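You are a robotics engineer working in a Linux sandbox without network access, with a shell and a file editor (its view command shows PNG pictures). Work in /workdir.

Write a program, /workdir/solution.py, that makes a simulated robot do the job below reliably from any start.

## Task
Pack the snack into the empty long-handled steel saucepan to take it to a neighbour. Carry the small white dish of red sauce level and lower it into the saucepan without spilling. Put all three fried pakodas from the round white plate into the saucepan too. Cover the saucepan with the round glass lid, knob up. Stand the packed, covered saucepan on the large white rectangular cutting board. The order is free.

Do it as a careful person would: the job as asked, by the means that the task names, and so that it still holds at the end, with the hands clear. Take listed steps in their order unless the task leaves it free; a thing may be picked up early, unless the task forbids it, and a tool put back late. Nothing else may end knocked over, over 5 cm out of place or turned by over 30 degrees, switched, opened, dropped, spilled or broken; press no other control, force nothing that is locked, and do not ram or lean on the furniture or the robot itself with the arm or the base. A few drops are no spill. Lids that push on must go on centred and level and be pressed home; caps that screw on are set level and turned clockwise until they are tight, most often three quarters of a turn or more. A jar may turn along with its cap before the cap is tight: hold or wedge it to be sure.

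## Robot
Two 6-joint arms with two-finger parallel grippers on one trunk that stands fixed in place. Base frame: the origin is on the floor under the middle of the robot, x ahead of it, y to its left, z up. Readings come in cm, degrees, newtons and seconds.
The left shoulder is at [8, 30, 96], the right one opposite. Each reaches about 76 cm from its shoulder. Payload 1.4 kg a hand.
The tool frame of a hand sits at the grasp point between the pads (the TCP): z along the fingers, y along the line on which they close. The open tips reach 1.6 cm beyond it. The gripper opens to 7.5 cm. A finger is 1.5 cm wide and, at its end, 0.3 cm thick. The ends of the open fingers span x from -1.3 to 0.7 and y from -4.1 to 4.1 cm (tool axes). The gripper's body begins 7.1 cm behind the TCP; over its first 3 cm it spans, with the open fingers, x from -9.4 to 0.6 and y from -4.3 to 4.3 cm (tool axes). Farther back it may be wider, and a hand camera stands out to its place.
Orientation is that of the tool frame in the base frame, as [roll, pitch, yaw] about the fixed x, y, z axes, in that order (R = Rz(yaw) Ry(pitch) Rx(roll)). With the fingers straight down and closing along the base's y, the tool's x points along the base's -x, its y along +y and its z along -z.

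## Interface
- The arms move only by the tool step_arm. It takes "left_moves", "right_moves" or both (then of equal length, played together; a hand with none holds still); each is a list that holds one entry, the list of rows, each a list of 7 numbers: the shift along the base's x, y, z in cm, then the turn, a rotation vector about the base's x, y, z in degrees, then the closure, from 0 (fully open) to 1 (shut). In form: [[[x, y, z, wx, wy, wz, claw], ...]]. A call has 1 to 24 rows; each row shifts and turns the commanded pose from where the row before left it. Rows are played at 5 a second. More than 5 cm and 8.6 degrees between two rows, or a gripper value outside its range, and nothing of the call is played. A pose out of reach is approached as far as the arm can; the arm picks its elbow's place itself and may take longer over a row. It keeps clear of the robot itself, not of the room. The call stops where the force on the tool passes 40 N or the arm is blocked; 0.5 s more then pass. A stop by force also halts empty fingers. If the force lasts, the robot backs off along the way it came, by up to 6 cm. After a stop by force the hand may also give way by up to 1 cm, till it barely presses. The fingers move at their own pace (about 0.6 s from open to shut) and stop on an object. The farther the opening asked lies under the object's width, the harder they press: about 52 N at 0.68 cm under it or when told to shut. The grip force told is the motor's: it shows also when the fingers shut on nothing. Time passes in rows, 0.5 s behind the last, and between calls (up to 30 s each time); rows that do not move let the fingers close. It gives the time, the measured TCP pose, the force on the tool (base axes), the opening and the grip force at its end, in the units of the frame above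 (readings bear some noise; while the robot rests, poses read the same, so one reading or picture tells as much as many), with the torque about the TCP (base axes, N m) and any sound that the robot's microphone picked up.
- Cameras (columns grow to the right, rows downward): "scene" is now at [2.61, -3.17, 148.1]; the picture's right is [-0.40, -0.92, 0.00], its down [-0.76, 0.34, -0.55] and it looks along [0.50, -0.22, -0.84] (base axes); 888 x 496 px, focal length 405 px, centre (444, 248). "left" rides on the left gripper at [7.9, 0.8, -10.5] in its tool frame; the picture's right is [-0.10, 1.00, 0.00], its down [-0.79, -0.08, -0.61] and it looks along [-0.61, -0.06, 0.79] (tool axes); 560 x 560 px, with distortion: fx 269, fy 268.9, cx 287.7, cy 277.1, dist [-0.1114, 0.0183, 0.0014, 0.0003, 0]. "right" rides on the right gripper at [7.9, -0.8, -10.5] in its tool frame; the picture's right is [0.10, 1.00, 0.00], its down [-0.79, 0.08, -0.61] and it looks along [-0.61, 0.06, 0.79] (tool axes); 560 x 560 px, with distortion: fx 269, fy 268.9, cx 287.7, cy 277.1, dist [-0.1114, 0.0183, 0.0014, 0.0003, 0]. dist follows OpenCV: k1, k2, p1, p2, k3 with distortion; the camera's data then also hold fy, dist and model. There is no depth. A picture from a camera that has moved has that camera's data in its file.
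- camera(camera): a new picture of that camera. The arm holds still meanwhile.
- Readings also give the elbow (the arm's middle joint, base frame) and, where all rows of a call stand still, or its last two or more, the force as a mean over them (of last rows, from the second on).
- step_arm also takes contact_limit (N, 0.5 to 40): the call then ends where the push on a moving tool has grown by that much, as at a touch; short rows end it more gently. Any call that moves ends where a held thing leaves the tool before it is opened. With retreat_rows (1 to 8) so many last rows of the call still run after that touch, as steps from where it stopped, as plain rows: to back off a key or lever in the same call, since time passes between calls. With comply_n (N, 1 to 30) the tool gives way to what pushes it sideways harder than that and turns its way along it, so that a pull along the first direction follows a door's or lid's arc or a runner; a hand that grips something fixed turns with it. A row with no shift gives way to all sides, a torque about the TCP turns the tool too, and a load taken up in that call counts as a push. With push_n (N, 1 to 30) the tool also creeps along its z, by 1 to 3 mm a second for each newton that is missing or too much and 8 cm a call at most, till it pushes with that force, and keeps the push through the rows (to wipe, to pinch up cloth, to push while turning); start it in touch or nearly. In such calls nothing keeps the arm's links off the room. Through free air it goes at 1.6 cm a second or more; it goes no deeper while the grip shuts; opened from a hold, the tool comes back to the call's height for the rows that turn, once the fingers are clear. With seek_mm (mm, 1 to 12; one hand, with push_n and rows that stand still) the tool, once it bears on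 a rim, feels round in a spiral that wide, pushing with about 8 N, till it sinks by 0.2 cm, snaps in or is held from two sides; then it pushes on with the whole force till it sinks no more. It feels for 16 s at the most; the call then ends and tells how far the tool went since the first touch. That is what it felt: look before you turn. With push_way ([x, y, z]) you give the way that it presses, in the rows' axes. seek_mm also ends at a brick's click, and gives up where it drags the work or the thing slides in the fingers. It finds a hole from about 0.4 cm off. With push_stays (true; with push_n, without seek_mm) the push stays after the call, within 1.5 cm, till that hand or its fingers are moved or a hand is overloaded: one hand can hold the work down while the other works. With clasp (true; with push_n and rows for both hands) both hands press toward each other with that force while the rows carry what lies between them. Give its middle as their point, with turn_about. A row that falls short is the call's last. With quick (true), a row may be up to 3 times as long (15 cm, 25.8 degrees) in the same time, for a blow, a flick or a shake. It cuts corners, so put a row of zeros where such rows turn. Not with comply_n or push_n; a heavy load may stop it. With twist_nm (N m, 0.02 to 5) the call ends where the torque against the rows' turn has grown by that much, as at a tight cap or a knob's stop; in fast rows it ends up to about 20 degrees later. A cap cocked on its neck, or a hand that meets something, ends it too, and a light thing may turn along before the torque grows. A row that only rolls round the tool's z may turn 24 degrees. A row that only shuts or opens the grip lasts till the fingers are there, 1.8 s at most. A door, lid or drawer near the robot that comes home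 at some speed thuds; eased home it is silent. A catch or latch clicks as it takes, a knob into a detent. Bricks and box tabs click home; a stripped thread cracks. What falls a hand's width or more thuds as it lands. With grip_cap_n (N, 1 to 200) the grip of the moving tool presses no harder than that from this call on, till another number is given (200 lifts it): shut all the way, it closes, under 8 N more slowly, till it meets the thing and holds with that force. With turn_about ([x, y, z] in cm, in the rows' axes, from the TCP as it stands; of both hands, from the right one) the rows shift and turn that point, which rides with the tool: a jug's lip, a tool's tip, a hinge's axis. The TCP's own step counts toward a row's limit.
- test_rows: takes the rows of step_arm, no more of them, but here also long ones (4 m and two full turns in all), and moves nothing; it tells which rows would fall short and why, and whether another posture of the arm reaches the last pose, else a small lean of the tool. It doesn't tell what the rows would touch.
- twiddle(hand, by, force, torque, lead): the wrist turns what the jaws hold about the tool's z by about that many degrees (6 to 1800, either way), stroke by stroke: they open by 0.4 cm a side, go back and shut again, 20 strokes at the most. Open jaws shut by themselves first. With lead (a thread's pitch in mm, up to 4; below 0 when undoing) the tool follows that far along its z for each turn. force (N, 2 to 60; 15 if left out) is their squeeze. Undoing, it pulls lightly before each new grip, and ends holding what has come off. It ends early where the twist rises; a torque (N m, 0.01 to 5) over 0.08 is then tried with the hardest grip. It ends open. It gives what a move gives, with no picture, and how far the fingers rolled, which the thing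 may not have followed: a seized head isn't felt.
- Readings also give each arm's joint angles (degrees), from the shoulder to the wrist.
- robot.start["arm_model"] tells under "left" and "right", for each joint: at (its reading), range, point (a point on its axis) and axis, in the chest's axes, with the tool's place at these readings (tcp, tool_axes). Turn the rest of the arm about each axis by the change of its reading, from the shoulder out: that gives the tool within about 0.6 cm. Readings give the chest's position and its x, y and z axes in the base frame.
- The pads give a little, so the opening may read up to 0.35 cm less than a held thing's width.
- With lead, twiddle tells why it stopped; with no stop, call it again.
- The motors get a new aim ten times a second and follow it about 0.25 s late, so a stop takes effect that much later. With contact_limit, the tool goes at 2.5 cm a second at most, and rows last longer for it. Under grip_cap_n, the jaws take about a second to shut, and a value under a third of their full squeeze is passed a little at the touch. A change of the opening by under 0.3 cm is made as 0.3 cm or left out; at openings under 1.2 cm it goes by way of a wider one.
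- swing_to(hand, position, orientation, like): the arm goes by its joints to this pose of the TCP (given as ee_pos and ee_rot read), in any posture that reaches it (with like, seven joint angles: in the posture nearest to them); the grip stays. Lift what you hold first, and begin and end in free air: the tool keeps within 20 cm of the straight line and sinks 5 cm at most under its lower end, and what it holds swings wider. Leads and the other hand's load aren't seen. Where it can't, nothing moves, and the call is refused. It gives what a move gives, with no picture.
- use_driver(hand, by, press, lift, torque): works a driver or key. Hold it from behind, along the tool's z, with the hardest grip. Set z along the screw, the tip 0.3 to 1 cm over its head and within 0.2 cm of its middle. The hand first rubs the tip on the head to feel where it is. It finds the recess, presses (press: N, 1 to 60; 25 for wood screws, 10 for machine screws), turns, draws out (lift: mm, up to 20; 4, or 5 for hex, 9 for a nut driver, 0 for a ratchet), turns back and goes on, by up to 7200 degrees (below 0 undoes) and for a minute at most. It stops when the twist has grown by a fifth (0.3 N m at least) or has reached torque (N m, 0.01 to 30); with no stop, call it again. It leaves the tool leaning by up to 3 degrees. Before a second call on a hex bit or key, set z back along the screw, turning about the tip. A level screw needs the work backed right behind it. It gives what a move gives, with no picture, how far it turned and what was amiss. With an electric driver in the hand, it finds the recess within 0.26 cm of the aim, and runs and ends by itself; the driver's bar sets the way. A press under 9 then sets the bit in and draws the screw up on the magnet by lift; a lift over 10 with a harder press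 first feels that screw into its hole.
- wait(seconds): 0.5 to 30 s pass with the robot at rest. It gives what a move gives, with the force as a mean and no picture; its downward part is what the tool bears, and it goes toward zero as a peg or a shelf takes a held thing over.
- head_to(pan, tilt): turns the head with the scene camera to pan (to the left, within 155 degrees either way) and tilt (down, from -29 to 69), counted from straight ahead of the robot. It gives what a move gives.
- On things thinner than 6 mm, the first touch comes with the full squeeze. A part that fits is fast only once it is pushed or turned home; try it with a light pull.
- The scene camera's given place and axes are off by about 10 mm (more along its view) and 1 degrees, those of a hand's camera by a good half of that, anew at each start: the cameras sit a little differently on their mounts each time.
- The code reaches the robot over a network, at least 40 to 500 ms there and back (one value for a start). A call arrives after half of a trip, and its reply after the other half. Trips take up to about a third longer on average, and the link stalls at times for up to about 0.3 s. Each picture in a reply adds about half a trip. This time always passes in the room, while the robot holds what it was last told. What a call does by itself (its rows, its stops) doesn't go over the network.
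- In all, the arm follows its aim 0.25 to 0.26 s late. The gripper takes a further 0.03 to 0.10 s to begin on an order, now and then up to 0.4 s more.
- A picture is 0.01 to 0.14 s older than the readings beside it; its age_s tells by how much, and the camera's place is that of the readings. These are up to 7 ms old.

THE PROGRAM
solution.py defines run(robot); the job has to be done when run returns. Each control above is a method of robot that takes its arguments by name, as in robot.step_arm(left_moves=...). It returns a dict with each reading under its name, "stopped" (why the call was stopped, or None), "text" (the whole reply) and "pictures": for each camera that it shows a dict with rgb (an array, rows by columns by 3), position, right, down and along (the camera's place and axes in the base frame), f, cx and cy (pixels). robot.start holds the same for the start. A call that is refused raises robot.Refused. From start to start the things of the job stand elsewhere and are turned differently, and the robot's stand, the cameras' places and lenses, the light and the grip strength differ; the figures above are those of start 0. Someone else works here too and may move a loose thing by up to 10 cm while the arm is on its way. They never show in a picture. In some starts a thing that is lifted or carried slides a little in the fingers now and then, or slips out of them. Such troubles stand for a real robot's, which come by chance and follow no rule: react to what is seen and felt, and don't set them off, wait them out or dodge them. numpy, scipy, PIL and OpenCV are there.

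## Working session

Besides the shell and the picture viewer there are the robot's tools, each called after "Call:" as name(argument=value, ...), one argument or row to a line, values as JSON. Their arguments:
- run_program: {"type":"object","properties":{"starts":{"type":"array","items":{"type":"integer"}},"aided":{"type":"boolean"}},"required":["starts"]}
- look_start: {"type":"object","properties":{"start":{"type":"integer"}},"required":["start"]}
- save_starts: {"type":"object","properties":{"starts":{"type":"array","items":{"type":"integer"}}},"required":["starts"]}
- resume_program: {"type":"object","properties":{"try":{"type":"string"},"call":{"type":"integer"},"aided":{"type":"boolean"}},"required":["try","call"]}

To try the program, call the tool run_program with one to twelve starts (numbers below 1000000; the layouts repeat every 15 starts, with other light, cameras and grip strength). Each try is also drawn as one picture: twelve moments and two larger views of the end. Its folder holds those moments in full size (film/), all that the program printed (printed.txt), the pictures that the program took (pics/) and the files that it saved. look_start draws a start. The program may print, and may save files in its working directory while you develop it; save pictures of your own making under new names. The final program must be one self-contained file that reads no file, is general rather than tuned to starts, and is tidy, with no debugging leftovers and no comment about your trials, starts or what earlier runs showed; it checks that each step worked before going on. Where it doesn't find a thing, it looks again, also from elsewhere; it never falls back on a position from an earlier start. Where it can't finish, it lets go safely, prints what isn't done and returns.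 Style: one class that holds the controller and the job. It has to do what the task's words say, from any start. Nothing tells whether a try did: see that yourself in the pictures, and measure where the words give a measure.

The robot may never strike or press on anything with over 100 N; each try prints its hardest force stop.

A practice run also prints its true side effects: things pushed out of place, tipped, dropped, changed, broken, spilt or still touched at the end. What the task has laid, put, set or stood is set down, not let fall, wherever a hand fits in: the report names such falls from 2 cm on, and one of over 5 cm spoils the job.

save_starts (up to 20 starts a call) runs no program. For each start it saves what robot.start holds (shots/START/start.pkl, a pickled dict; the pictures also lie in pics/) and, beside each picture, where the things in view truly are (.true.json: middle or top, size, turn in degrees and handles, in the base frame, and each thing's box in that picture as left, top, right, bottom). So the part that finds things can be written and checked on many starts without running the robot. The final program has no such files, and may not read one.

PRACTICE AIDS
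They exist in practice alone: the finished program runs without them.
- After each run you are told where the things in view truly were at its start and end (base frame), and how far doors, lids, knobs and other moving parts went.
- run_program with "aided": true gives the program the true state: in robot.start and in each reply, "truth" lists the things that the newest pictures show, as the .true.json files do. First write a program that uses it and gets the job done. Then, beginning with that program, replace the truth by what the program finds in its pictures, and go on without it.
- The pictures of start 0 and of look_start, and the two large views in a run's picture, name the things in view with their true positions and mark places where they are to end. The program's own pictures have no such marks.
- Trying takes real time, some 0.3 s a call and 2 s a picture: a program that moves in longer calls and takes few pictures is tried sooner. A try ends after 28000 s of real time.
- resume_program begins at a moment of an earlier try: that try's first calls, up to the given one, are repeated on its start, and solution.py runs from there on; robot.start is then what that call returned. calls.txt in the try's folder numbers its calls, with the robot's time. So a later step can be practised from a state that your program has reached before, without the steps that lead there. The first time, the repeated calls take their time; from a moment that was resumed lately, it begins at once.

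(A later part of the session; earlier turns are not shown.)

```bash
cd /workdir; sed -n 1,620p solution.py
```

```text
"""Pack the sauce dish and the pakodas into the saucepan, stand it on the board and cover it.

Lengths are in cm and angles in radians unless a name or a comment says otherwise.
"""
from types import SimpleNamespace

import cv2
import numpy as np
from scipy.fft import fft2, ifft2, next_fast_len
from scipy.ndimage import gaussian_filter1d, map_coordinates, maximum_filter
from scipy.optimize import least_squares
from scipy.spatial.transform import Rotation

HANDS = ("left", "right")
SIDE = {"left": 1, "right": -1}
JOINTS = [0, 1, 3, 4, 5, 6]
UP = np.array([0.0, 0.0, 1.0])
DOWNWARD = np.diag([-1.0, 1.0, -1.0])
DEG = np.pi / 180

# Radius of each round thing's rim and the rim's height over its foot.
RIMS = {"pan": (8.92, 9.55), "dish": (4.27, 2.95), "plate": (9.96, 1.9), "lid": (9.0, 1.0), "board": (13.0, 1.1)}
DISH_INSIDE, DISH_BELLY, DISH_FOOT, SAUCE_RADIUS, SAUCE_DEPTH = 3.86, 3.1, 2.3, 3.57, 1.15
COUNTER_HEIGHT = 87.0
BOARD_SIZE = np.array([26.0, 38.0])
PAN_INSIDE, PAN_FLOOR, HANDLE_END = 8.0, 0.35, 25.5
# Distances along the handle from the middle of the saucepan, and its depth under the rim there.
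HANDLE_PROFILE = (10, 14, 19, 25), (1.8, 1.1, 0.85, 0.1)
PLATE_FLOOR = 0.6
PAKODA_RADIUS, PAKODA_MIDDLE = 1.7, 1.25
BATTER = 0.12
PAKODA_IN_HAND = np.array([-0.15, 0.0, 0.6])
PAKODAS = 3
# A pakoda held across its narrow side opens the jaws less than this; held otherwise it may pop out.
PAKODA_NARROW = 3.0
KNOB_OVER_RIM, GLASS_RADIUS, LID_ON_PAN = 4.1, 7.9, 8.6
# A lid that misses its seat rides up on that side: by this many centimetres per radian of tilt.
MISS_PER_TILT = 9.7

# How a wall is pinched: its radius at the fingertips, their greatest depth under the rim, the depth
# at which the inner finger bears, and how far the rim stands out over the outer fingertip.
PINCHES = {"dish": SimpleNamespace(radius=3.9, depth=1.0, bearing=0.1, flare=0.18),
           "pan": SimpleNamespace(radius=8.1, depth=4.1, bearing=0.8, flare=0.58)}
# For each grip: the opening and the height of the approach, the squeeze (N), the openings at which
# the thing counts as held, how far the jaws open to let go, the way per row of a carry, the height
# of the first lift, how closely the loaded arm is steered, how far the thing may slide in the
# fingers, and the room it wants round it.
GRIPS = {"dish": SimpleNamespace(gap=2.2, height=2.8, force=60, widths=(0.1, 0.9), parting=1.3, pace=1.3,
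                                 hover=2.3, within=0.4, slide=1.7, room=1.0),
         "pan": SimpleNamespace(gap=4.0, height=5.7, force=60, widths=(0.4, 1.4), parting=2.6, pace=1.3,
                                hover=5.0, within=1.0, slide=3.4, room=2.5),
         "lid": SimpleNamespace(gap=7.0, height=3.0, force=60, widths=(3.3, 4.5), parting=2.8, pace=2.0,
                                hover=2.0, within=0.3, slide=2.0, room=1.0),
         "pakoda": SimpleNamespace(gap=5.4, height=3.5, force=3, widths=(1.9, 3.9), parting=0.8, pace=2.5,
                                   hover=2.5, within=0.4, slide=1.4)}
PACKING_DISTANCE = 48.0
MOST_SETBACKS = 16
# Words by which a stop tells that a load moved in the fingers.
SHIFTED = "left the tool"
TURNS = np.arange(-120, 121, 8) * DEG
STILL = np.zeros(6)
CALL_ROWS, ROW_SHIFT, ROW_TURN = 24, 4.8, 8.3
# How far each joint gives under a torque, in radians per N cm.
SOFTNESS = np.array([0, 1 / 8000, 1 / 8000, 1 / 1070, 1 / 1070, 1 / 1070])
# Weights in newtons, and the torque (N cm) of the saucepan's handle about its middle.
WEIGHTS, HANDLE_TORQUE = {"pan": 6.4, "dish": 1.3, "pakoda": 0.2}, 16.0

# Sections through a finger: tool z, tool x of its slanted edge, and its thickness.
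FINGER = np.array([[1.6, -0.9, 0.3], [0, -2.4, 0.65], [-1.8, -4.1, 1.3], [-2.8, -5.3, 1.7],
                   [-3.6, -6.6, 2.05], [-4.6, -9.4, 2.45], [-6.4, -9.4, 2.7]])
FINGERTIP, FINGER_LENGTH = np.array([0.7, 0.0, 1.6]), 8.7
# Corners of the left hand's fingers in the tool frame with the jaws shut, and the way each
# moves as they open: the two tips, the two outer heels and the end of the rack.
FINGER_CORNERS = np.array([[0.65, 0.17, 1.6], [0.65, -0.17, 1.6], [0.41, 2.53, -6.6],
                           [0.73, -2.39, -6.08], [0.64, -3.39, -6.36]])
FINGER_SIDES = np.array([1, -1, 1, -1, 1])

# Layout of the estimated state: joint offsets, the head camera's error, the counter's height,
# the places of the things, and the part of a hand's pose error that is new in every picture.
STATE = {"left": np.arange(0, 6), "right": np.arange(6, 12), "scene": np.arange(12, 18),
         "counter": np.arange(18, 19), "pan": np.arange(19, 21), "dish": np.arange(21, 23),
         "plate": np.arange(23, 25), "lid": np.arange(25, 27), "play": np.arange(27, 33),
         "board": np.arange(33, 36)}
STATE_SIZE = 36
PLAY = np.array([0.15, 0.15, 0.2, 0.5 * DEG, 0.5 * DEG, 0.3 * DEG])


class Setback(Exception):
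    """A step went wrong in a way that may be put right by looking again and repeating it."""


def needed(plan, name):
    if plan is None:
        raise Setback(f"there is no way to carry the {name} to its place")
    return plan


# ---------------------------------------------------------------------------- geometry

def grid(*ranges):
    return [part.ravel() for part in np.meshgrid(*ranges, indexing="ij")]


def degrees(first, last, step):
    return np.arange(first, last + step / 2, step) * DEG


def turn(vectors):
    """Rotation matrices of rotation vectors."""
    vectors = np.asarray(vectors, float)
    if vectors.ndim == 1:
        return cv2.Rodrigues(vectors)[0]
    return Rotation.from_rotvec(vectors.reshape(-1, 3)).as_matrix().reshape(vectors.shape + (3,))


def turns(axes, *angles):
    """Rotation matrices of turns about these axes, each carried along by the turns before it."""
    angles = np.stack(np.broadcast_arrays(*angles), -1)
    return Rotation.from_euler(axes, angles.reshape(-1, 3)).as_matrix().reshape(angles.shape + (3,))


def turn_between(start, end):
    """Rotation vectors, in base axes, that take orientations to others."""
    change = end @ np.swapaxes(start, -1, -2)
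    return Rotation.from_matrix(change.reshape(-1, 3, 3)).as_rotvec().reshape(change.shape[:-1])


def nearest_rotation(matrix):
    u, _, vt = np.linalg.svd(np.asarray(matrix, float))
    return u @ vt


def heading(angle):
    return np.stack([np.cos(angle), np.sin(angle), np.zeros(np.shape(angle))], -1)


def bearing(vector):
    return np.arctan2(vector[..., 1], vector[..., 0])


def wrap(angle):
    return (angle + np.pi) % (2 * np.pi) - np.pi


def flat(vector):
    return np.hypot(vector[..., 0], vector[..., 1])


def length(vector):
    return np.linalg.norm(vector, axis=-1)


def at_height(point, z):
    return np.array([point[0], point[1], z])


def placed(points, position, rot):
    """Points of a body at one pose or at many."""
    return position[..., None, :] + points @ np.swapaxes(rot, -1, -2)


def leaning(azimuth, tilt, roll=0.0):
    """Tool orientation: fingers down, rolled about the vertical, then leaned toward an azimuth."""
    return turns("ZYZ", azimuth, -tilt, roll) @ DOWNWARD


def carried(position, rot, start, end, angle):
    """The tool pose after what it holds has gone from one place to another, turning about the vertical."""
    spin = turns("ZYZ", angle, 0, 0)
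    return end + (spin @ (position - start)[..., None])[..., 0], spin @ rot


def between(positions, rots, steps):
    """Poses along paths that run straight from key pose to key pose."""
    if steps == 1 or positions.shape[1] == 1:
        return positions, rots
    shares = np.arange(steps)[:, None] / steps
    inner = positions[:, :-1, None] + shares * np.diff(positions, axis=1)[:, :, None]
    turned = turn(shares * turn_between(rots[:, :-1], rots[:, 1:])[:, :, None]) @ rots[:, :-1, None]
    return (np.hstack([inner.reshape(len(rots), -1, 3), positions[:, -1:]]),
            np.hstack([turned.reshape(len(rots), -1, 3, 3), rots[:, -1:]]))


def way_between(start, end):
    """The shift and the turn (degrees) from one pose to another."""
    return np.r_[end[0] - start[0], turn_between(start[1], end[1]) / DEG]


def straight_rows(way, pace):
    """Rows that add up to a shift and a turn, slower at both ends."""
    count = max(length(way[:3]) / pace, length(way[3:]) / min(3.5 * pace, ROW_TURN))
    speeds = np.ones(1) if count < 0.7 else np.r_[0.4, np.ones(int(np.ceil(count - 0.8))), 0.4]
    return list(np.outer(speeds / speeds.sum(), way)) if count > 0.02 else []


def even_rows(poses):
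    """Rows of one size along a close chain of poses, as many as make up a call if that is enough."""
    ways = np.array([way_between(*ends) for ends in zip(poses, poses[1:])])
    done = np.r_[0, np.cumsum(np.maximum(length(ways[:, :3]) / ROW_SHIFT, length(ways[:, 3:]) / ROW_TURN) + 1e-6)]
    ends = []
    for mark in np.interp(np.linspace(0, done[-1], max(CALL_ROWS, int(done[-1]) + 1) + 1), done, np.arange(len(done))):
        k = min(int(mark), len(ways) - 1)
        way = (mark - k) * ways[k]
        ends.append((poses[k][0] + way[:3], turn(way[3:] * DEG) @ poses[k][1]))
    return [way_between(*pair) for pair in zip(ends, ends[1:])]


def circle(radius, count=72):
    return radius * heading(np.linspace(0, 2 * np.pi, count, endpoint=False))


def pinch_pose(name, rim, azimuth, side, tilt):
    """The tool pose that pinches the left (side 1) or right (-1) wall of a vessel, with the
    fingers flat on the wall and leaning toward an azimuth."""
    pinch = PINCHES[name]
    depth = np.minimum(pinch.depth, FINGER_LENGTH * np.cos(tilt) - 1.4)
    rise, width = depth - pinch.bearing, FINGERTIP[0] - FINGER[0, 1]
    front = np.minimum(rise / np.tan(tilt),
                       width * np.cos(tilt) + (rise - width * np.sin(tilt)) * np.tan(43 * DEG - tilt))
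    ahead = np.asarray((rise * np.tan(tilt) - front) / 2)[..., None] * heading(azimuth)
    rot = turns("ZXY", azimuth, -side * np.arctan(pinch.flare / depth), -tilt) @ DOWNWARD
    tip = rim + pinch.radius * heading(azimuth + side * np.pi / 2) + ahead - np.multiply.outer(depth, UP)
    return tip - rot @ FINGERTIP, rot


# ---------------------------------------------------------------------------- arms

def read_arm(model, chest):
    axes = np.array(model["axis"], float)[JOINTS]
    axes /= length(axes)[:, None]
    points = np.array(model["point"])[JOINTS] + chest
    tcp, tool = np.array(model["tcp"]) + chest, nearest_rotation(np.array(model["tool_axes"]).T)
    wrist = points[5] + axes[5] * ((points[4] - points[5]) @ axes[5])
    return SimpleNamespace(at=np.array(model["at"])[JOINTS] * DEG, limits=np.array(model["range"])[JOINTS] * DEG,
                           points=points, axes=axes, tcp=tcp, tool=tool, wrist=(tcp - wrist) @ tool,
                           links=length(np.diff([*points[1:4], wrist], axis=0)))


def forward(arm, joints):
    """Tool position, tool orientation, Jacobian and the joints' places at these joint angles."""
    rot, shift, axes, points = np.eye(3), np.zeros(3), [], []
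    for axis, point, angle in zip(arm.axes, arm.points, joints - arm.at):
        axes.append(rot @ axis)
        points.append(rot @ point + shift)
        rot = rot @ turn(axis * angle)
        shift = points[-1] - rot @ point
    tcp = rot @ arm.tcp + shift
    return tcp, rot @ arm.tool, np.hstack([np.cross(axes, tcp - np.array(points)), axes]).T, points


def inverse(arm, position, rot, joints):
    """Joint angles nearest to a tool pose, and by how much they miss it."""
    scale = np.array([1, 1, 1, 20, 20, 20.0])
    for _ in range(40):
        tcp, tool, jacobian, _ = forward(arm, joints)
        miss = scale * np.r_[position - tcp, turn_between(tool, rot)]
        if length(miss) < 0.01:
            break
        jacobian = jacobian * scale[:, None]
        step = np.linalg.solve(jacobian.T @ jacobian + np.eye(6), jacobian.T @ miss)
        moved = np.clip(joints + step * min(1, 0.5 / np.abs(step).max()), *arm.limits.T)
        if np.abs(moved - joints).max() < 1e-4:
            break
        joints = moved
    return joints, length(miss)


def posture(arm, position, rot):
    """For tool poses: the distance from shoulder to wrist, and the wrist's pitch, yaw and roll."""
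    upper, fore, short = arm.links
    wrist = position - rot @ arm.wrist - arm.points[0]
    out = heading(bearing(wrist))
    along = rot[..., 2]
    lean = np.arctan2((along * out).sum(-1), -along[..., 2])
    shoulder = arm.points[1] - arm.points[0]
    ahead = flat(wrist) - flat(shoulder) - short * np.sin(lean)
    above = wrist[..., 2] - shoulder[2] + short * np.cos(lean)
    span = np.hypot(ahead, above)
    at_wrist = np.arccos(np.clip((fore ** 2 + span ** 2 - upper ** 2) / (2 * fore * span), -1, 1))
    slope = np.arctan2(above, ahead) - at_wrist
    across = out * np.cos(lean)[..., None] + UP * np.sin(lean)[..., None]
    return (span, slope - lean, np.arcsin(np.clip(np.cross(out, along)[..., 2], -1, 1)),
            np.arccos(np.clip(-(rot[..., 0] * across).sum(-1), -1, 1)))


def reach_to_spare(arm, offsets, position, rot):
    """How far tool poses lie inside the range in which the arm moves steadily, with the elbow
    well bent and the wrist off its stops; 5 degrees at the wrist count as a centimetre."""
    upper, fore, _ = arm.links
    span, pitch, yaw, roll = posture(arm, position, rot)
    known_span, known_pitch = posture(arm, arm.tcp, arm.tool)[:2]
    known_bend = np.arccos((known_span ** 2 - upper ** 2 - fore ** 2) / (2 * upper * fore))
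    least_bend = max(known_bend - arm.at[2] + offsets[2] + 37 * DEG, 16 * DEG)
    longest = np.sqrt(upper ** 2 + fore ** 2 + 2 * upper * fore * np.cos(least_bend))
    pitch = pitch - known_pitch + arm.at[3] - offsets[3]
    wrist = [arm.limits[3, 1] - np.abs(pitch), 75 * DEG - np.abs(yaw), arm.limits[5, 1] - 3 * DEG - roll]
    return np.min([longest - span, span - 24, np.min(wrist, axis=0) / (5 * DEG) - 1], axis=0)


# ---------------------------------------------------------------------------- clearance

def spaced(first, last, spacing):
    return np.linspace(first, last, int(np.ceil(abs(last - first) / spacing)) + 1)


def hand_points(gap, mount, spacing):
    """Points on the outside of the fingers, the gripper's body and its camera, in the tool frame."""
    points = []
    for z in np.r_[spaced(1.6, -4.6, spacing), -6.4]:
        edge, thick = (np.interp(-z, -FINGER[:, 0], FINGER[:, k]) for k in (1, 2))
        for x in spaced(FINGERTIP[0], edge, spacing):
            y = gap / 2 + (thick if z < -4.5 else np.interp(x, [edge, edge / 2], [min(thick, 0.6), thick]))
            points += [[x, y, z], [x, -y, z]]
    points += [[x, y, -7.1] for x in spaced(-9.4, 0.6, spacing) for y in (-4.3, 4.3)]
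    points += [[x, y, z] for x, z in ((-9.4, -6.4), (0.6, -7.1), (-1.3, -16)) for y in spaced(-4.3, 4.3, spacing)]
    points += [[x, 0, -11.5] for x in spaced(-1, 7, spacing)]
    camera = np.stack(grid([-1.3, 0, 1.3], [-1.3, 1.3], [0, -1.3, -2.6]), 1) @ mount.axes + mount.position
    return np.vstack([points, camera])
< truncated lines 319-355 >
...2:]), 2, 0).astype(np.float32, order="C")
    middle_x, middle_y, lowest = x.mean(axis=1), y.mean(axis=1), z.min(axis=1)
    size = np.sqrt((x - middle_x[:, None]) ** 2 + (y - middle_y[:, None]) ** 2).max(axis=1)
    least = np.full(len(x), enough)
    for thing in obstacles:
        near = np.maximum(radial(middle_x, middle_y) - size - thing.radius, lowest - thing.top) < least
        if near.any():
            away, over = radial(x[near], y[near]), z[near] - float(thing.top)
            aside = np.maximum(thing.hollow - away, away - thing.radius)
            outside = np.sqrt(np.maximum(aside, 0) ** 2 + np.maximum(over, 0) ** 2)
            least[near] = np.minimum(least[near], (outside + np.minimum(np.maximum(aside, over), 0)).min(axis=1))
    return least.reshape(points.shape[:-2])


# ---------------------------------------------------------------------------- pictures

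def read_picture(picture):
    """A picture with its camera's data, and images in which the sauce and the batter stand out bright."""
    rgb = cv2.GaussianBlur(picture["rgb"].astype(np.float32), (0, 0), 0.8)
    grey = rgb.mean(axis=2)
    white = np.percentile(grey, 98)
    cast = np.median(rgb[(grey > 0.7 * white) & (grey <= 0.95 * white)], axis=0)
    red, green, blue = np.moveaxis(rgb * cast.mean() / cast, 2, 0)
    sauce = 150 * np.maximum(red - green - np.maximum(green - blue, 0), 0) / (red + 40)
    batter = (np.minimum(red, green) - blue - np.maximum(red - 1.25 * green, 0)) / (green + 40)
    return SimpleNamespace(rgb=picture["rgb"], grey=grey, white=white, hidden=np.zeros(grey.shape, bool),
                           coloured={"dish": sauce, "pakoda": batter},
                           position=np.array(picture["position"], float),
                           axes=nearest_rotation([picture[k] for k in ("right", "down", "along")]),
                           focal=np.array([picture["f"], picture.get("fy", picture["f"])], float),
                           centre=np.array([picture["cx"], picture["cy"]], float),
                           lens=np.array(picture.get("dist", np.zeros(5)), float))


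def to_pixels(view, points):
    """Pixels of points given in the camera's own axes."""
    depth = np.maximum(points[..., 2], 1e-2)
    x, y = points[..., 0] / depth, points[..., 1] / depth
    k1, k2, p1, p2, k3 = view.lens
    r2 = np.minimum(x * x + y * y, 4.0)
    gain = 1 + r2 * (k1 + r2 * (k2 + r2 * k3))
    return view.centre + view.focal * np.stack([x * gain + 2 * p1 * x * y + p2 * (r2 + 2 * x * x),
                                                y * gain + 2 * p2 * x * y + p1 * (r2 + 2 * y * y)], -1)


def project(view, points):
    return to_pixels(view, (points - view.position) @ view.axes.T)


def visible(view, pixels):
    size = np.array(view.grey.shape[::-1])
    index = np.clip(pixels, 0, size - 1).round().astype(int)
    inside = ((pixels > 2) & (pixels < size - 3)).all(axis=-1)
    return inside & ~view.hidden[index[..., 1], index[..., 0]]


def sample(image, pixels):
    return map_coordinates(image, [pixels[..., 1], pixels[..., 0]], order=1, mode="nearest")


def plan_view(view, name, middle, half, cell):
    """A thing's image as seen from straight above, on the level plane through a point."""
    count = next_fast_len(int(2 * half / cell))
    steps = (np.arange(count) - count / 2) * cell
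    points = middle + np.stack(np.meshgrid(steps, steps, [0.0], indexing="ij"), -1)[:, :, 0]
    pixels = project(view, points)
    image = cv2.remap(view.coloured.get(name, view.grey), np.clip(pixels, -9, 2000).astype(np.float32), None,
                      cv2.INTER_LINEAR, borderMode=cv2.BORDER_REPLICATE)
    return SimpleNamespace(points=points, image=image, cell=cell, seen=visible(view, pixels))


def silhouette(name, eye, yaw=0.0):
    """The anticlockwise outline of a thing seen from a point, both relative to the middle of its rim.
    For the dish it is the outline of the sauce, as far as the rim leaves that in view."""
    if name == "board":
        sides = heading(yaw + np.repeat(np.arange(4), 18) * np.pi / 2)
        out, along = np.repeat(np.tile([BOARD_SIZE, BOARD_SIZE[::-1]], (2, 1)), 18, axis=0).T[..., None] / 2
        points = sides * out + np.cross(UP, sides) * (along - 2) * np.tile(np.linspace(-1, 1, 18), 4)[:, None]
        return points - RIMS[name][1] * UP * (((eye - points) * sides).sum(axis=1) > 0)[:, None]
    if name == "dish":
        points = circle(SAUCE_RADIUS) - SAUCE_DEPTH * UP
        points = points + (eye - points) * SAUCE_DEPTH / (max(eye[2], 0.5) + SAUCE_DEPTH)
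        return points * np.minimum(1, DISH_INSIDE / flat(points))[:, None]
    return circle(RIMS[name][0])


def outline_responses(plan, outlines):
    """For each outline, how well the edges of a plan view run along it when it lies at each cell."""
    down, across = np.gradient(cv2.GaussianBlur(plan.image, (0, 0), 0.25 / plan.cell), plan.cell)
    spectrum = fft2((down + 1j * across) ** 2 * plan.seen / (down ** 2 + across ** 2 + 20 ** 2))
    responses = []
    for outline in outlines:
        normals = -np.exp(2j * bearing(np.roll(outline, -1, axis=0) - np.roll(outline, 1, axis=0)))
        kernel = np.zeros(spectrum.shape, np.complex64)
        np.add.at(kernel, tuple(np.round(outline[:, :2] / plan.cell).astype(int).T), normals / len(outline))
        responses.append(ifft2(spectrum * fft2(kernel).conj()).real)
    return np.array(responses)


def peaks(response, spacing, least):
    """The cells of a response's local maxima, the highest first."""
    cells = np.argwhere((response == maximum_filter(response, spacing)) & (response > least))
    return [tuple(cell) for cell in cells[np.argsort(-response[tuple(cells.T)])]]


def find_edges(view, name, pixels, units, span):
    """For each point of an outline: its outward normal, as long as its unit, the offset of the
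    nearby edge from bright to dark along it, whether that edge is clear, and whether the place
    is in view. Before something white, steel may be the darker side."""
    tangent = np.roll(pixels, -1, axis=0) - np.roll(pixels, 1, axis=0)
    normal = np.stack([-tangent[:, 1], tangent[:, 0]], 1) * (units / (flat(tangent) + 1e-9))[:, None]
    offsets = np.arange(-span, span + 0.01, 0.5)
    line = pixels[:, None] + offsets[:, None] * normal[:, None]
    image = view.coloured.get(name, view.grey)
    step = sample(image, line - 0.75 * normal[:, None]) - sample(image, line + 0.75 * normal[:, None])
    if name in ("pan", "lid"):
        beyond = np.min([sample(image, line + out * normal[:, None]) for out in (1.5, 4, 7)], axis=0)
        step = np.where(beyond > 0.62 * view.white, np.abs(step), step)
    best = (step * (1 - 0.3 * (offsets / span) ** 2)).argmax(axis=1)
    inner = np.clip(best, 1, len(offsets) - 2)
    before, at, after = (step[np.arange(len(pixels)), inner + k] for k in (-1, 0, 1))
    offset = offsets[inner] + 0.25 * np.clip((before - after) / (before - 2 * at + after - 1e-9), -2, 2)
    in_view = visible(view, line).all(axis=1)
    return normal, offset, in_view & (at > 5) & (best == inner), in_view


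def fit_outline(view, name, outline, guess, mean, cov, free, spans):
    """Fit the free values of a state with a Gaussian prior, so that outline(state), a closed row
    of points in camera axes, lies on the picture's edges. Offsets count in pixels or, close to
    the camera, in larger units."""
    state = guess.copy()
    for span in spans:
        points = outline(state)
        pixels, units = to_pixels(view, points), np.clip(20 / length(points), 1, 2.5)
        normal, offset, clear, in_view = find_edges(view, name, pixels, units, span)
        slopes = np.zeros((len(pixels), len(state)))
        for k in free:
            nudged = state.copy()
            nudged[k] += 1e-4
            slopes[:, k] = ((to_pixels(view, outline(nudged)) - pixels) * normal).sum(axis=1) / units ** 2 / 1e-4
        rest, prior = offset, np.linalg.inv(cov)
        for scale in (span / 2, span / 3, span / 4, span / 5):
            weight = clear / (1 + (rest / scale) ** 2) ** 2 / max(1.0, span / 3) ** 2
            information = prior + slopes.T @ (weight[:, None] * slopes)
            step = np.linalg.solve(information, slopes.T @ (weight * offset) + prior @ (mean - state))
            rest = offset - slopes @ step
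        state = state + step
    on_edge = clear & (np.abs(rest) < 1.2)
    return SimpleNamespace(state=state, cov=np.linalg.inv(information), support=on_edge.mean(),
                           match=on_edge.sum() / max(in_view.sum(), 1))


def fit_band(view, name, middle):
    """How the lid or the dish lies near a place, from both edges of its rim: the first three values
    of the fit are its shift, the other two its tilt about x and y."""
    inner, edges = (circle(GLASS_RADIUS, 60) + 0.1 * UP, "lid") if name == "lid" else (circle(DISH_INSIDE, 60), "plate")
    band = np.vstack([circle(RIMS[name][0], 60), inner[::-1]])
    cov = np.diag(np.square([2, 2, 0.6, 10 * DEG, 10 * DEG]))

    def outline(state):
        return (placed(band, middle + state[:3], turn(np.r_[state[3:], 0])) - view.position) @ view.axes.T

    poses = (0.4, 0, 0), (0.4, 0.3, 7), (1.1, 0.4, 6), (1.6, 0.4, 9), (2.4, 0.6, 14), (3.5, 0.7, 0)
    guesses = [np.r_[miss * way[:2], rise, tilt * DEG * np.cross(way, UP)[:2]]
               for way in circle(1, 8) for miss, rise, tilt in poses]
    fits = [fit_outline(view, edges, outline, guess, np.zeros(5), cov, range(5), (10, 6, 4, 3)) for guess in guesses]
    return max(fits, key=lambda fit: fit.support)


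def looks_like(view, name, rim):
    """Whether what lies inside a rim at this place looks like the thing of that name."""
    def inside(image, *shares, rise=0.0):
        pixels = project(view, rim + rise * UP + np.vstack([circle(RIMS[name][0] * share, 36) for share in shares]))
        pixels = pixels[visible(view, pixels)]
        return sample(image, pixels) if len(pixels) > 10 else np.array([np.nan])

    if name == "dish":
        return np.percentile(inside(view.coloured[name], 0.2, 0.4, 0.6), 70) > 35
    if name == "lid":
        return np.median(inside(view.grey, 0.05, 0.1, rise=KNOB_OVER_RIM)) < 0.45 * view.white
    low, middle = np.percentile(inside(view.grey, 0.45, 0.6, 0.75, 0.82), [20, 50]) / view.white
    if name == "pan":
        batter = np.percentile(inside(view.coloured["pakoda"], 0.3, 0.6, 0.8), 70)
        return low < 0.7 and middle > 0.2 and batter < 2 * BATTER
    return low > 0.6


def handle_scores(view, rim):
    """For each whole degree round the saucepan, how clearly a pair of edges runs outward there."""
    angles, radii = degrees(0, 359, 1), np.linspace(11, HANDLE_END - 1.5, 24)[:, None, None]
    line = rim + radii * heading(angles) - np.interp(radii, *HANDLE_PROFILE) * UP
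    offsets = np.arange(0.6, 1.7, 0.25)[:, None, None, None]
    edges, shown = [], True
    for side in (-1, 1):
        pixels = project(view, line + offsets * heading(angles + side * np.pi / 2))
        grey = sample(view.grey, pixels).reshape(len(offsets), 4, -1, len(angles))
        step = np.abs(np.median(grey[2:] - grey[:-2], axis=2)).max(axis=0)
        edges.append(step / (step + 12))
        shown = shown & visible(view, pixels).reshape(grey.shape).all(axis=(0, 2))
    return gaussian_filter1d(((np.minimum(*edges) - 0.35) * shown).mean(axis=0), 1.0, mode="wrap")


def find_pakodas(view, middle, radius):
    """The middles of the pakodas that lie within a radius of a point, at that point's height."""
    plan = plan_view(view, "pakoda", middle, radius + 4, 0.15)
    batter = ((plan.image > BATTER) & plan.seen).astype(np.uint8)
    batter = cv2.morphologyEx(batter, cv2.MORPH_CLOSE, cv2.getStructuringElement(cv2.MORPH_ELLIPSE, (5, 5)))
    thickness = plan.cell * cv2.GaussianBlur(cv2.distanceTransform(batter, cv2.DIST_L2, 5), (0, 0), 1.5)
    cores = []
    for cell in peaks(thickness, int(1.6 / plan.cell), 0.75):
        if all(flat(plan.points[cell] - other) > 2.3 for other in cores):
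            cores.append(plan.points[cell])
    if not cores:
        return []
    points, colours = plan.points[batter > 0], plan.image[batter > 0]
    distances = flat(points - np.array(cores)[:, None])
    blobs = (distances == distances.min(axis=0)) & (distances < 2.3)
    found = [points[blob].mean(axis=0) for blob in blobs if colours[blob].mean() > 1.5 * BATTER]
    return [place for place in found if flat(place - middle) < radius]


def narrow_side(view, place):
    """The direction across which a pakoda is narrowest, as a complex number with twice its angle.
    The more oblong the pakoda, the larger the number."""
    plan = plan_view(view, "pakoda", place, 3.5, 0.15)
    batter = ((plan.image > BATTER) & plan.seen & (flat(plan.points - place) < 2.5)).astype(np.uint8)
    batter = cv2.morphologyEx(batter, cv2.MORPH_CLOSE, cv2.getStructuringElement(cv2.MORPH_ELLIPSE, (11, 11)))
    points, eye = plan.points[batter > 0] @ [1, 1j, 0], view.position - place
    return (PAKODA_MIDDLE * (eye @ [1, 1j, 0]) / eye[2]) ** 2 - 4 * np.mean((points - points.mean()) ** 2)


def gripper_outline(view):
    """The dark gripper against a bright background: its mask and its contour."""
    large = cv2.resize(view.rgb.max(axis=2).astype(np.float32), None, fx=4, fy=4, interpolation=cv2.INTER_CUBIC)
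    dark = cv2.morphologyEx((large < 100).astype(np.uint8), cv2.MORPH_OPEN, np.ones((7, 7)))
    labels = cv2.connectedComponents(dark)[1]
    body = (labels == labels[int(0.9 * len(labels)), labels.shape[1] // 2]).astype(np.uint8)
    contour = max(cv2.findContours(body, cv2.RETR_EXTERNAL, cv2.CHAIN_APPROX_NONE)[0], key=len)
    return body[2::4, 2::4], contour[:, 0] / 4 - 0.375


def fit_mount(view, side, gap, position, axes):
    """The hand camera's true place and axes in the tool frame, from the corners of the fingers."""
    corners = (FINGER_CORNERS + np.outer(FINGER_SIDES, [0, gap / 2, 0])) * [1, side, 1]
    ways = np.array([[0, -1], [0, -1], [1, 0], [-1, 0], [-0.7, -0.7]]) * [side, 1]
    contour = gripper_outline(view)[1]

    def expected(x):
        return to_pixels(view, (corners - position - x[:3] @ axes) @ (turn(x[3:]) @ axes).T)

    x = np.zeros(6)
    for windows in ([45, 45, 70, 70, 0], [12, 12, 20, 20, 14]):
        found, weight = expected(x), np.zeros((5, 1))
        for k, window in enumerate(windows):
            near = contour[flat(contour - found[k]) < window]
            if len(near):
                reach = near @ ways[k]
                found[k], weight[k] = near[reach > reach.max() - 0.6].mean(axis=0), 2 if k < 2 else 1
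        fit = least_squares(lambda x: np.r_[(weight * (expected(x) - found)).ravel(),
                                            x / [0.35, 0.35, 0.8, 0.007, 0.007, 0.007]], x, loss="soft_l1")
        x = fit.x
    good = weight.all() and np.sort(np.abs(fit.fun[:10]))[-3] < 1.5
    return SimpleNamespace(position=position + x[:3] @ axes, axes=turn(x[3:]) @ axes, good=good)


class SnackPacker:
```

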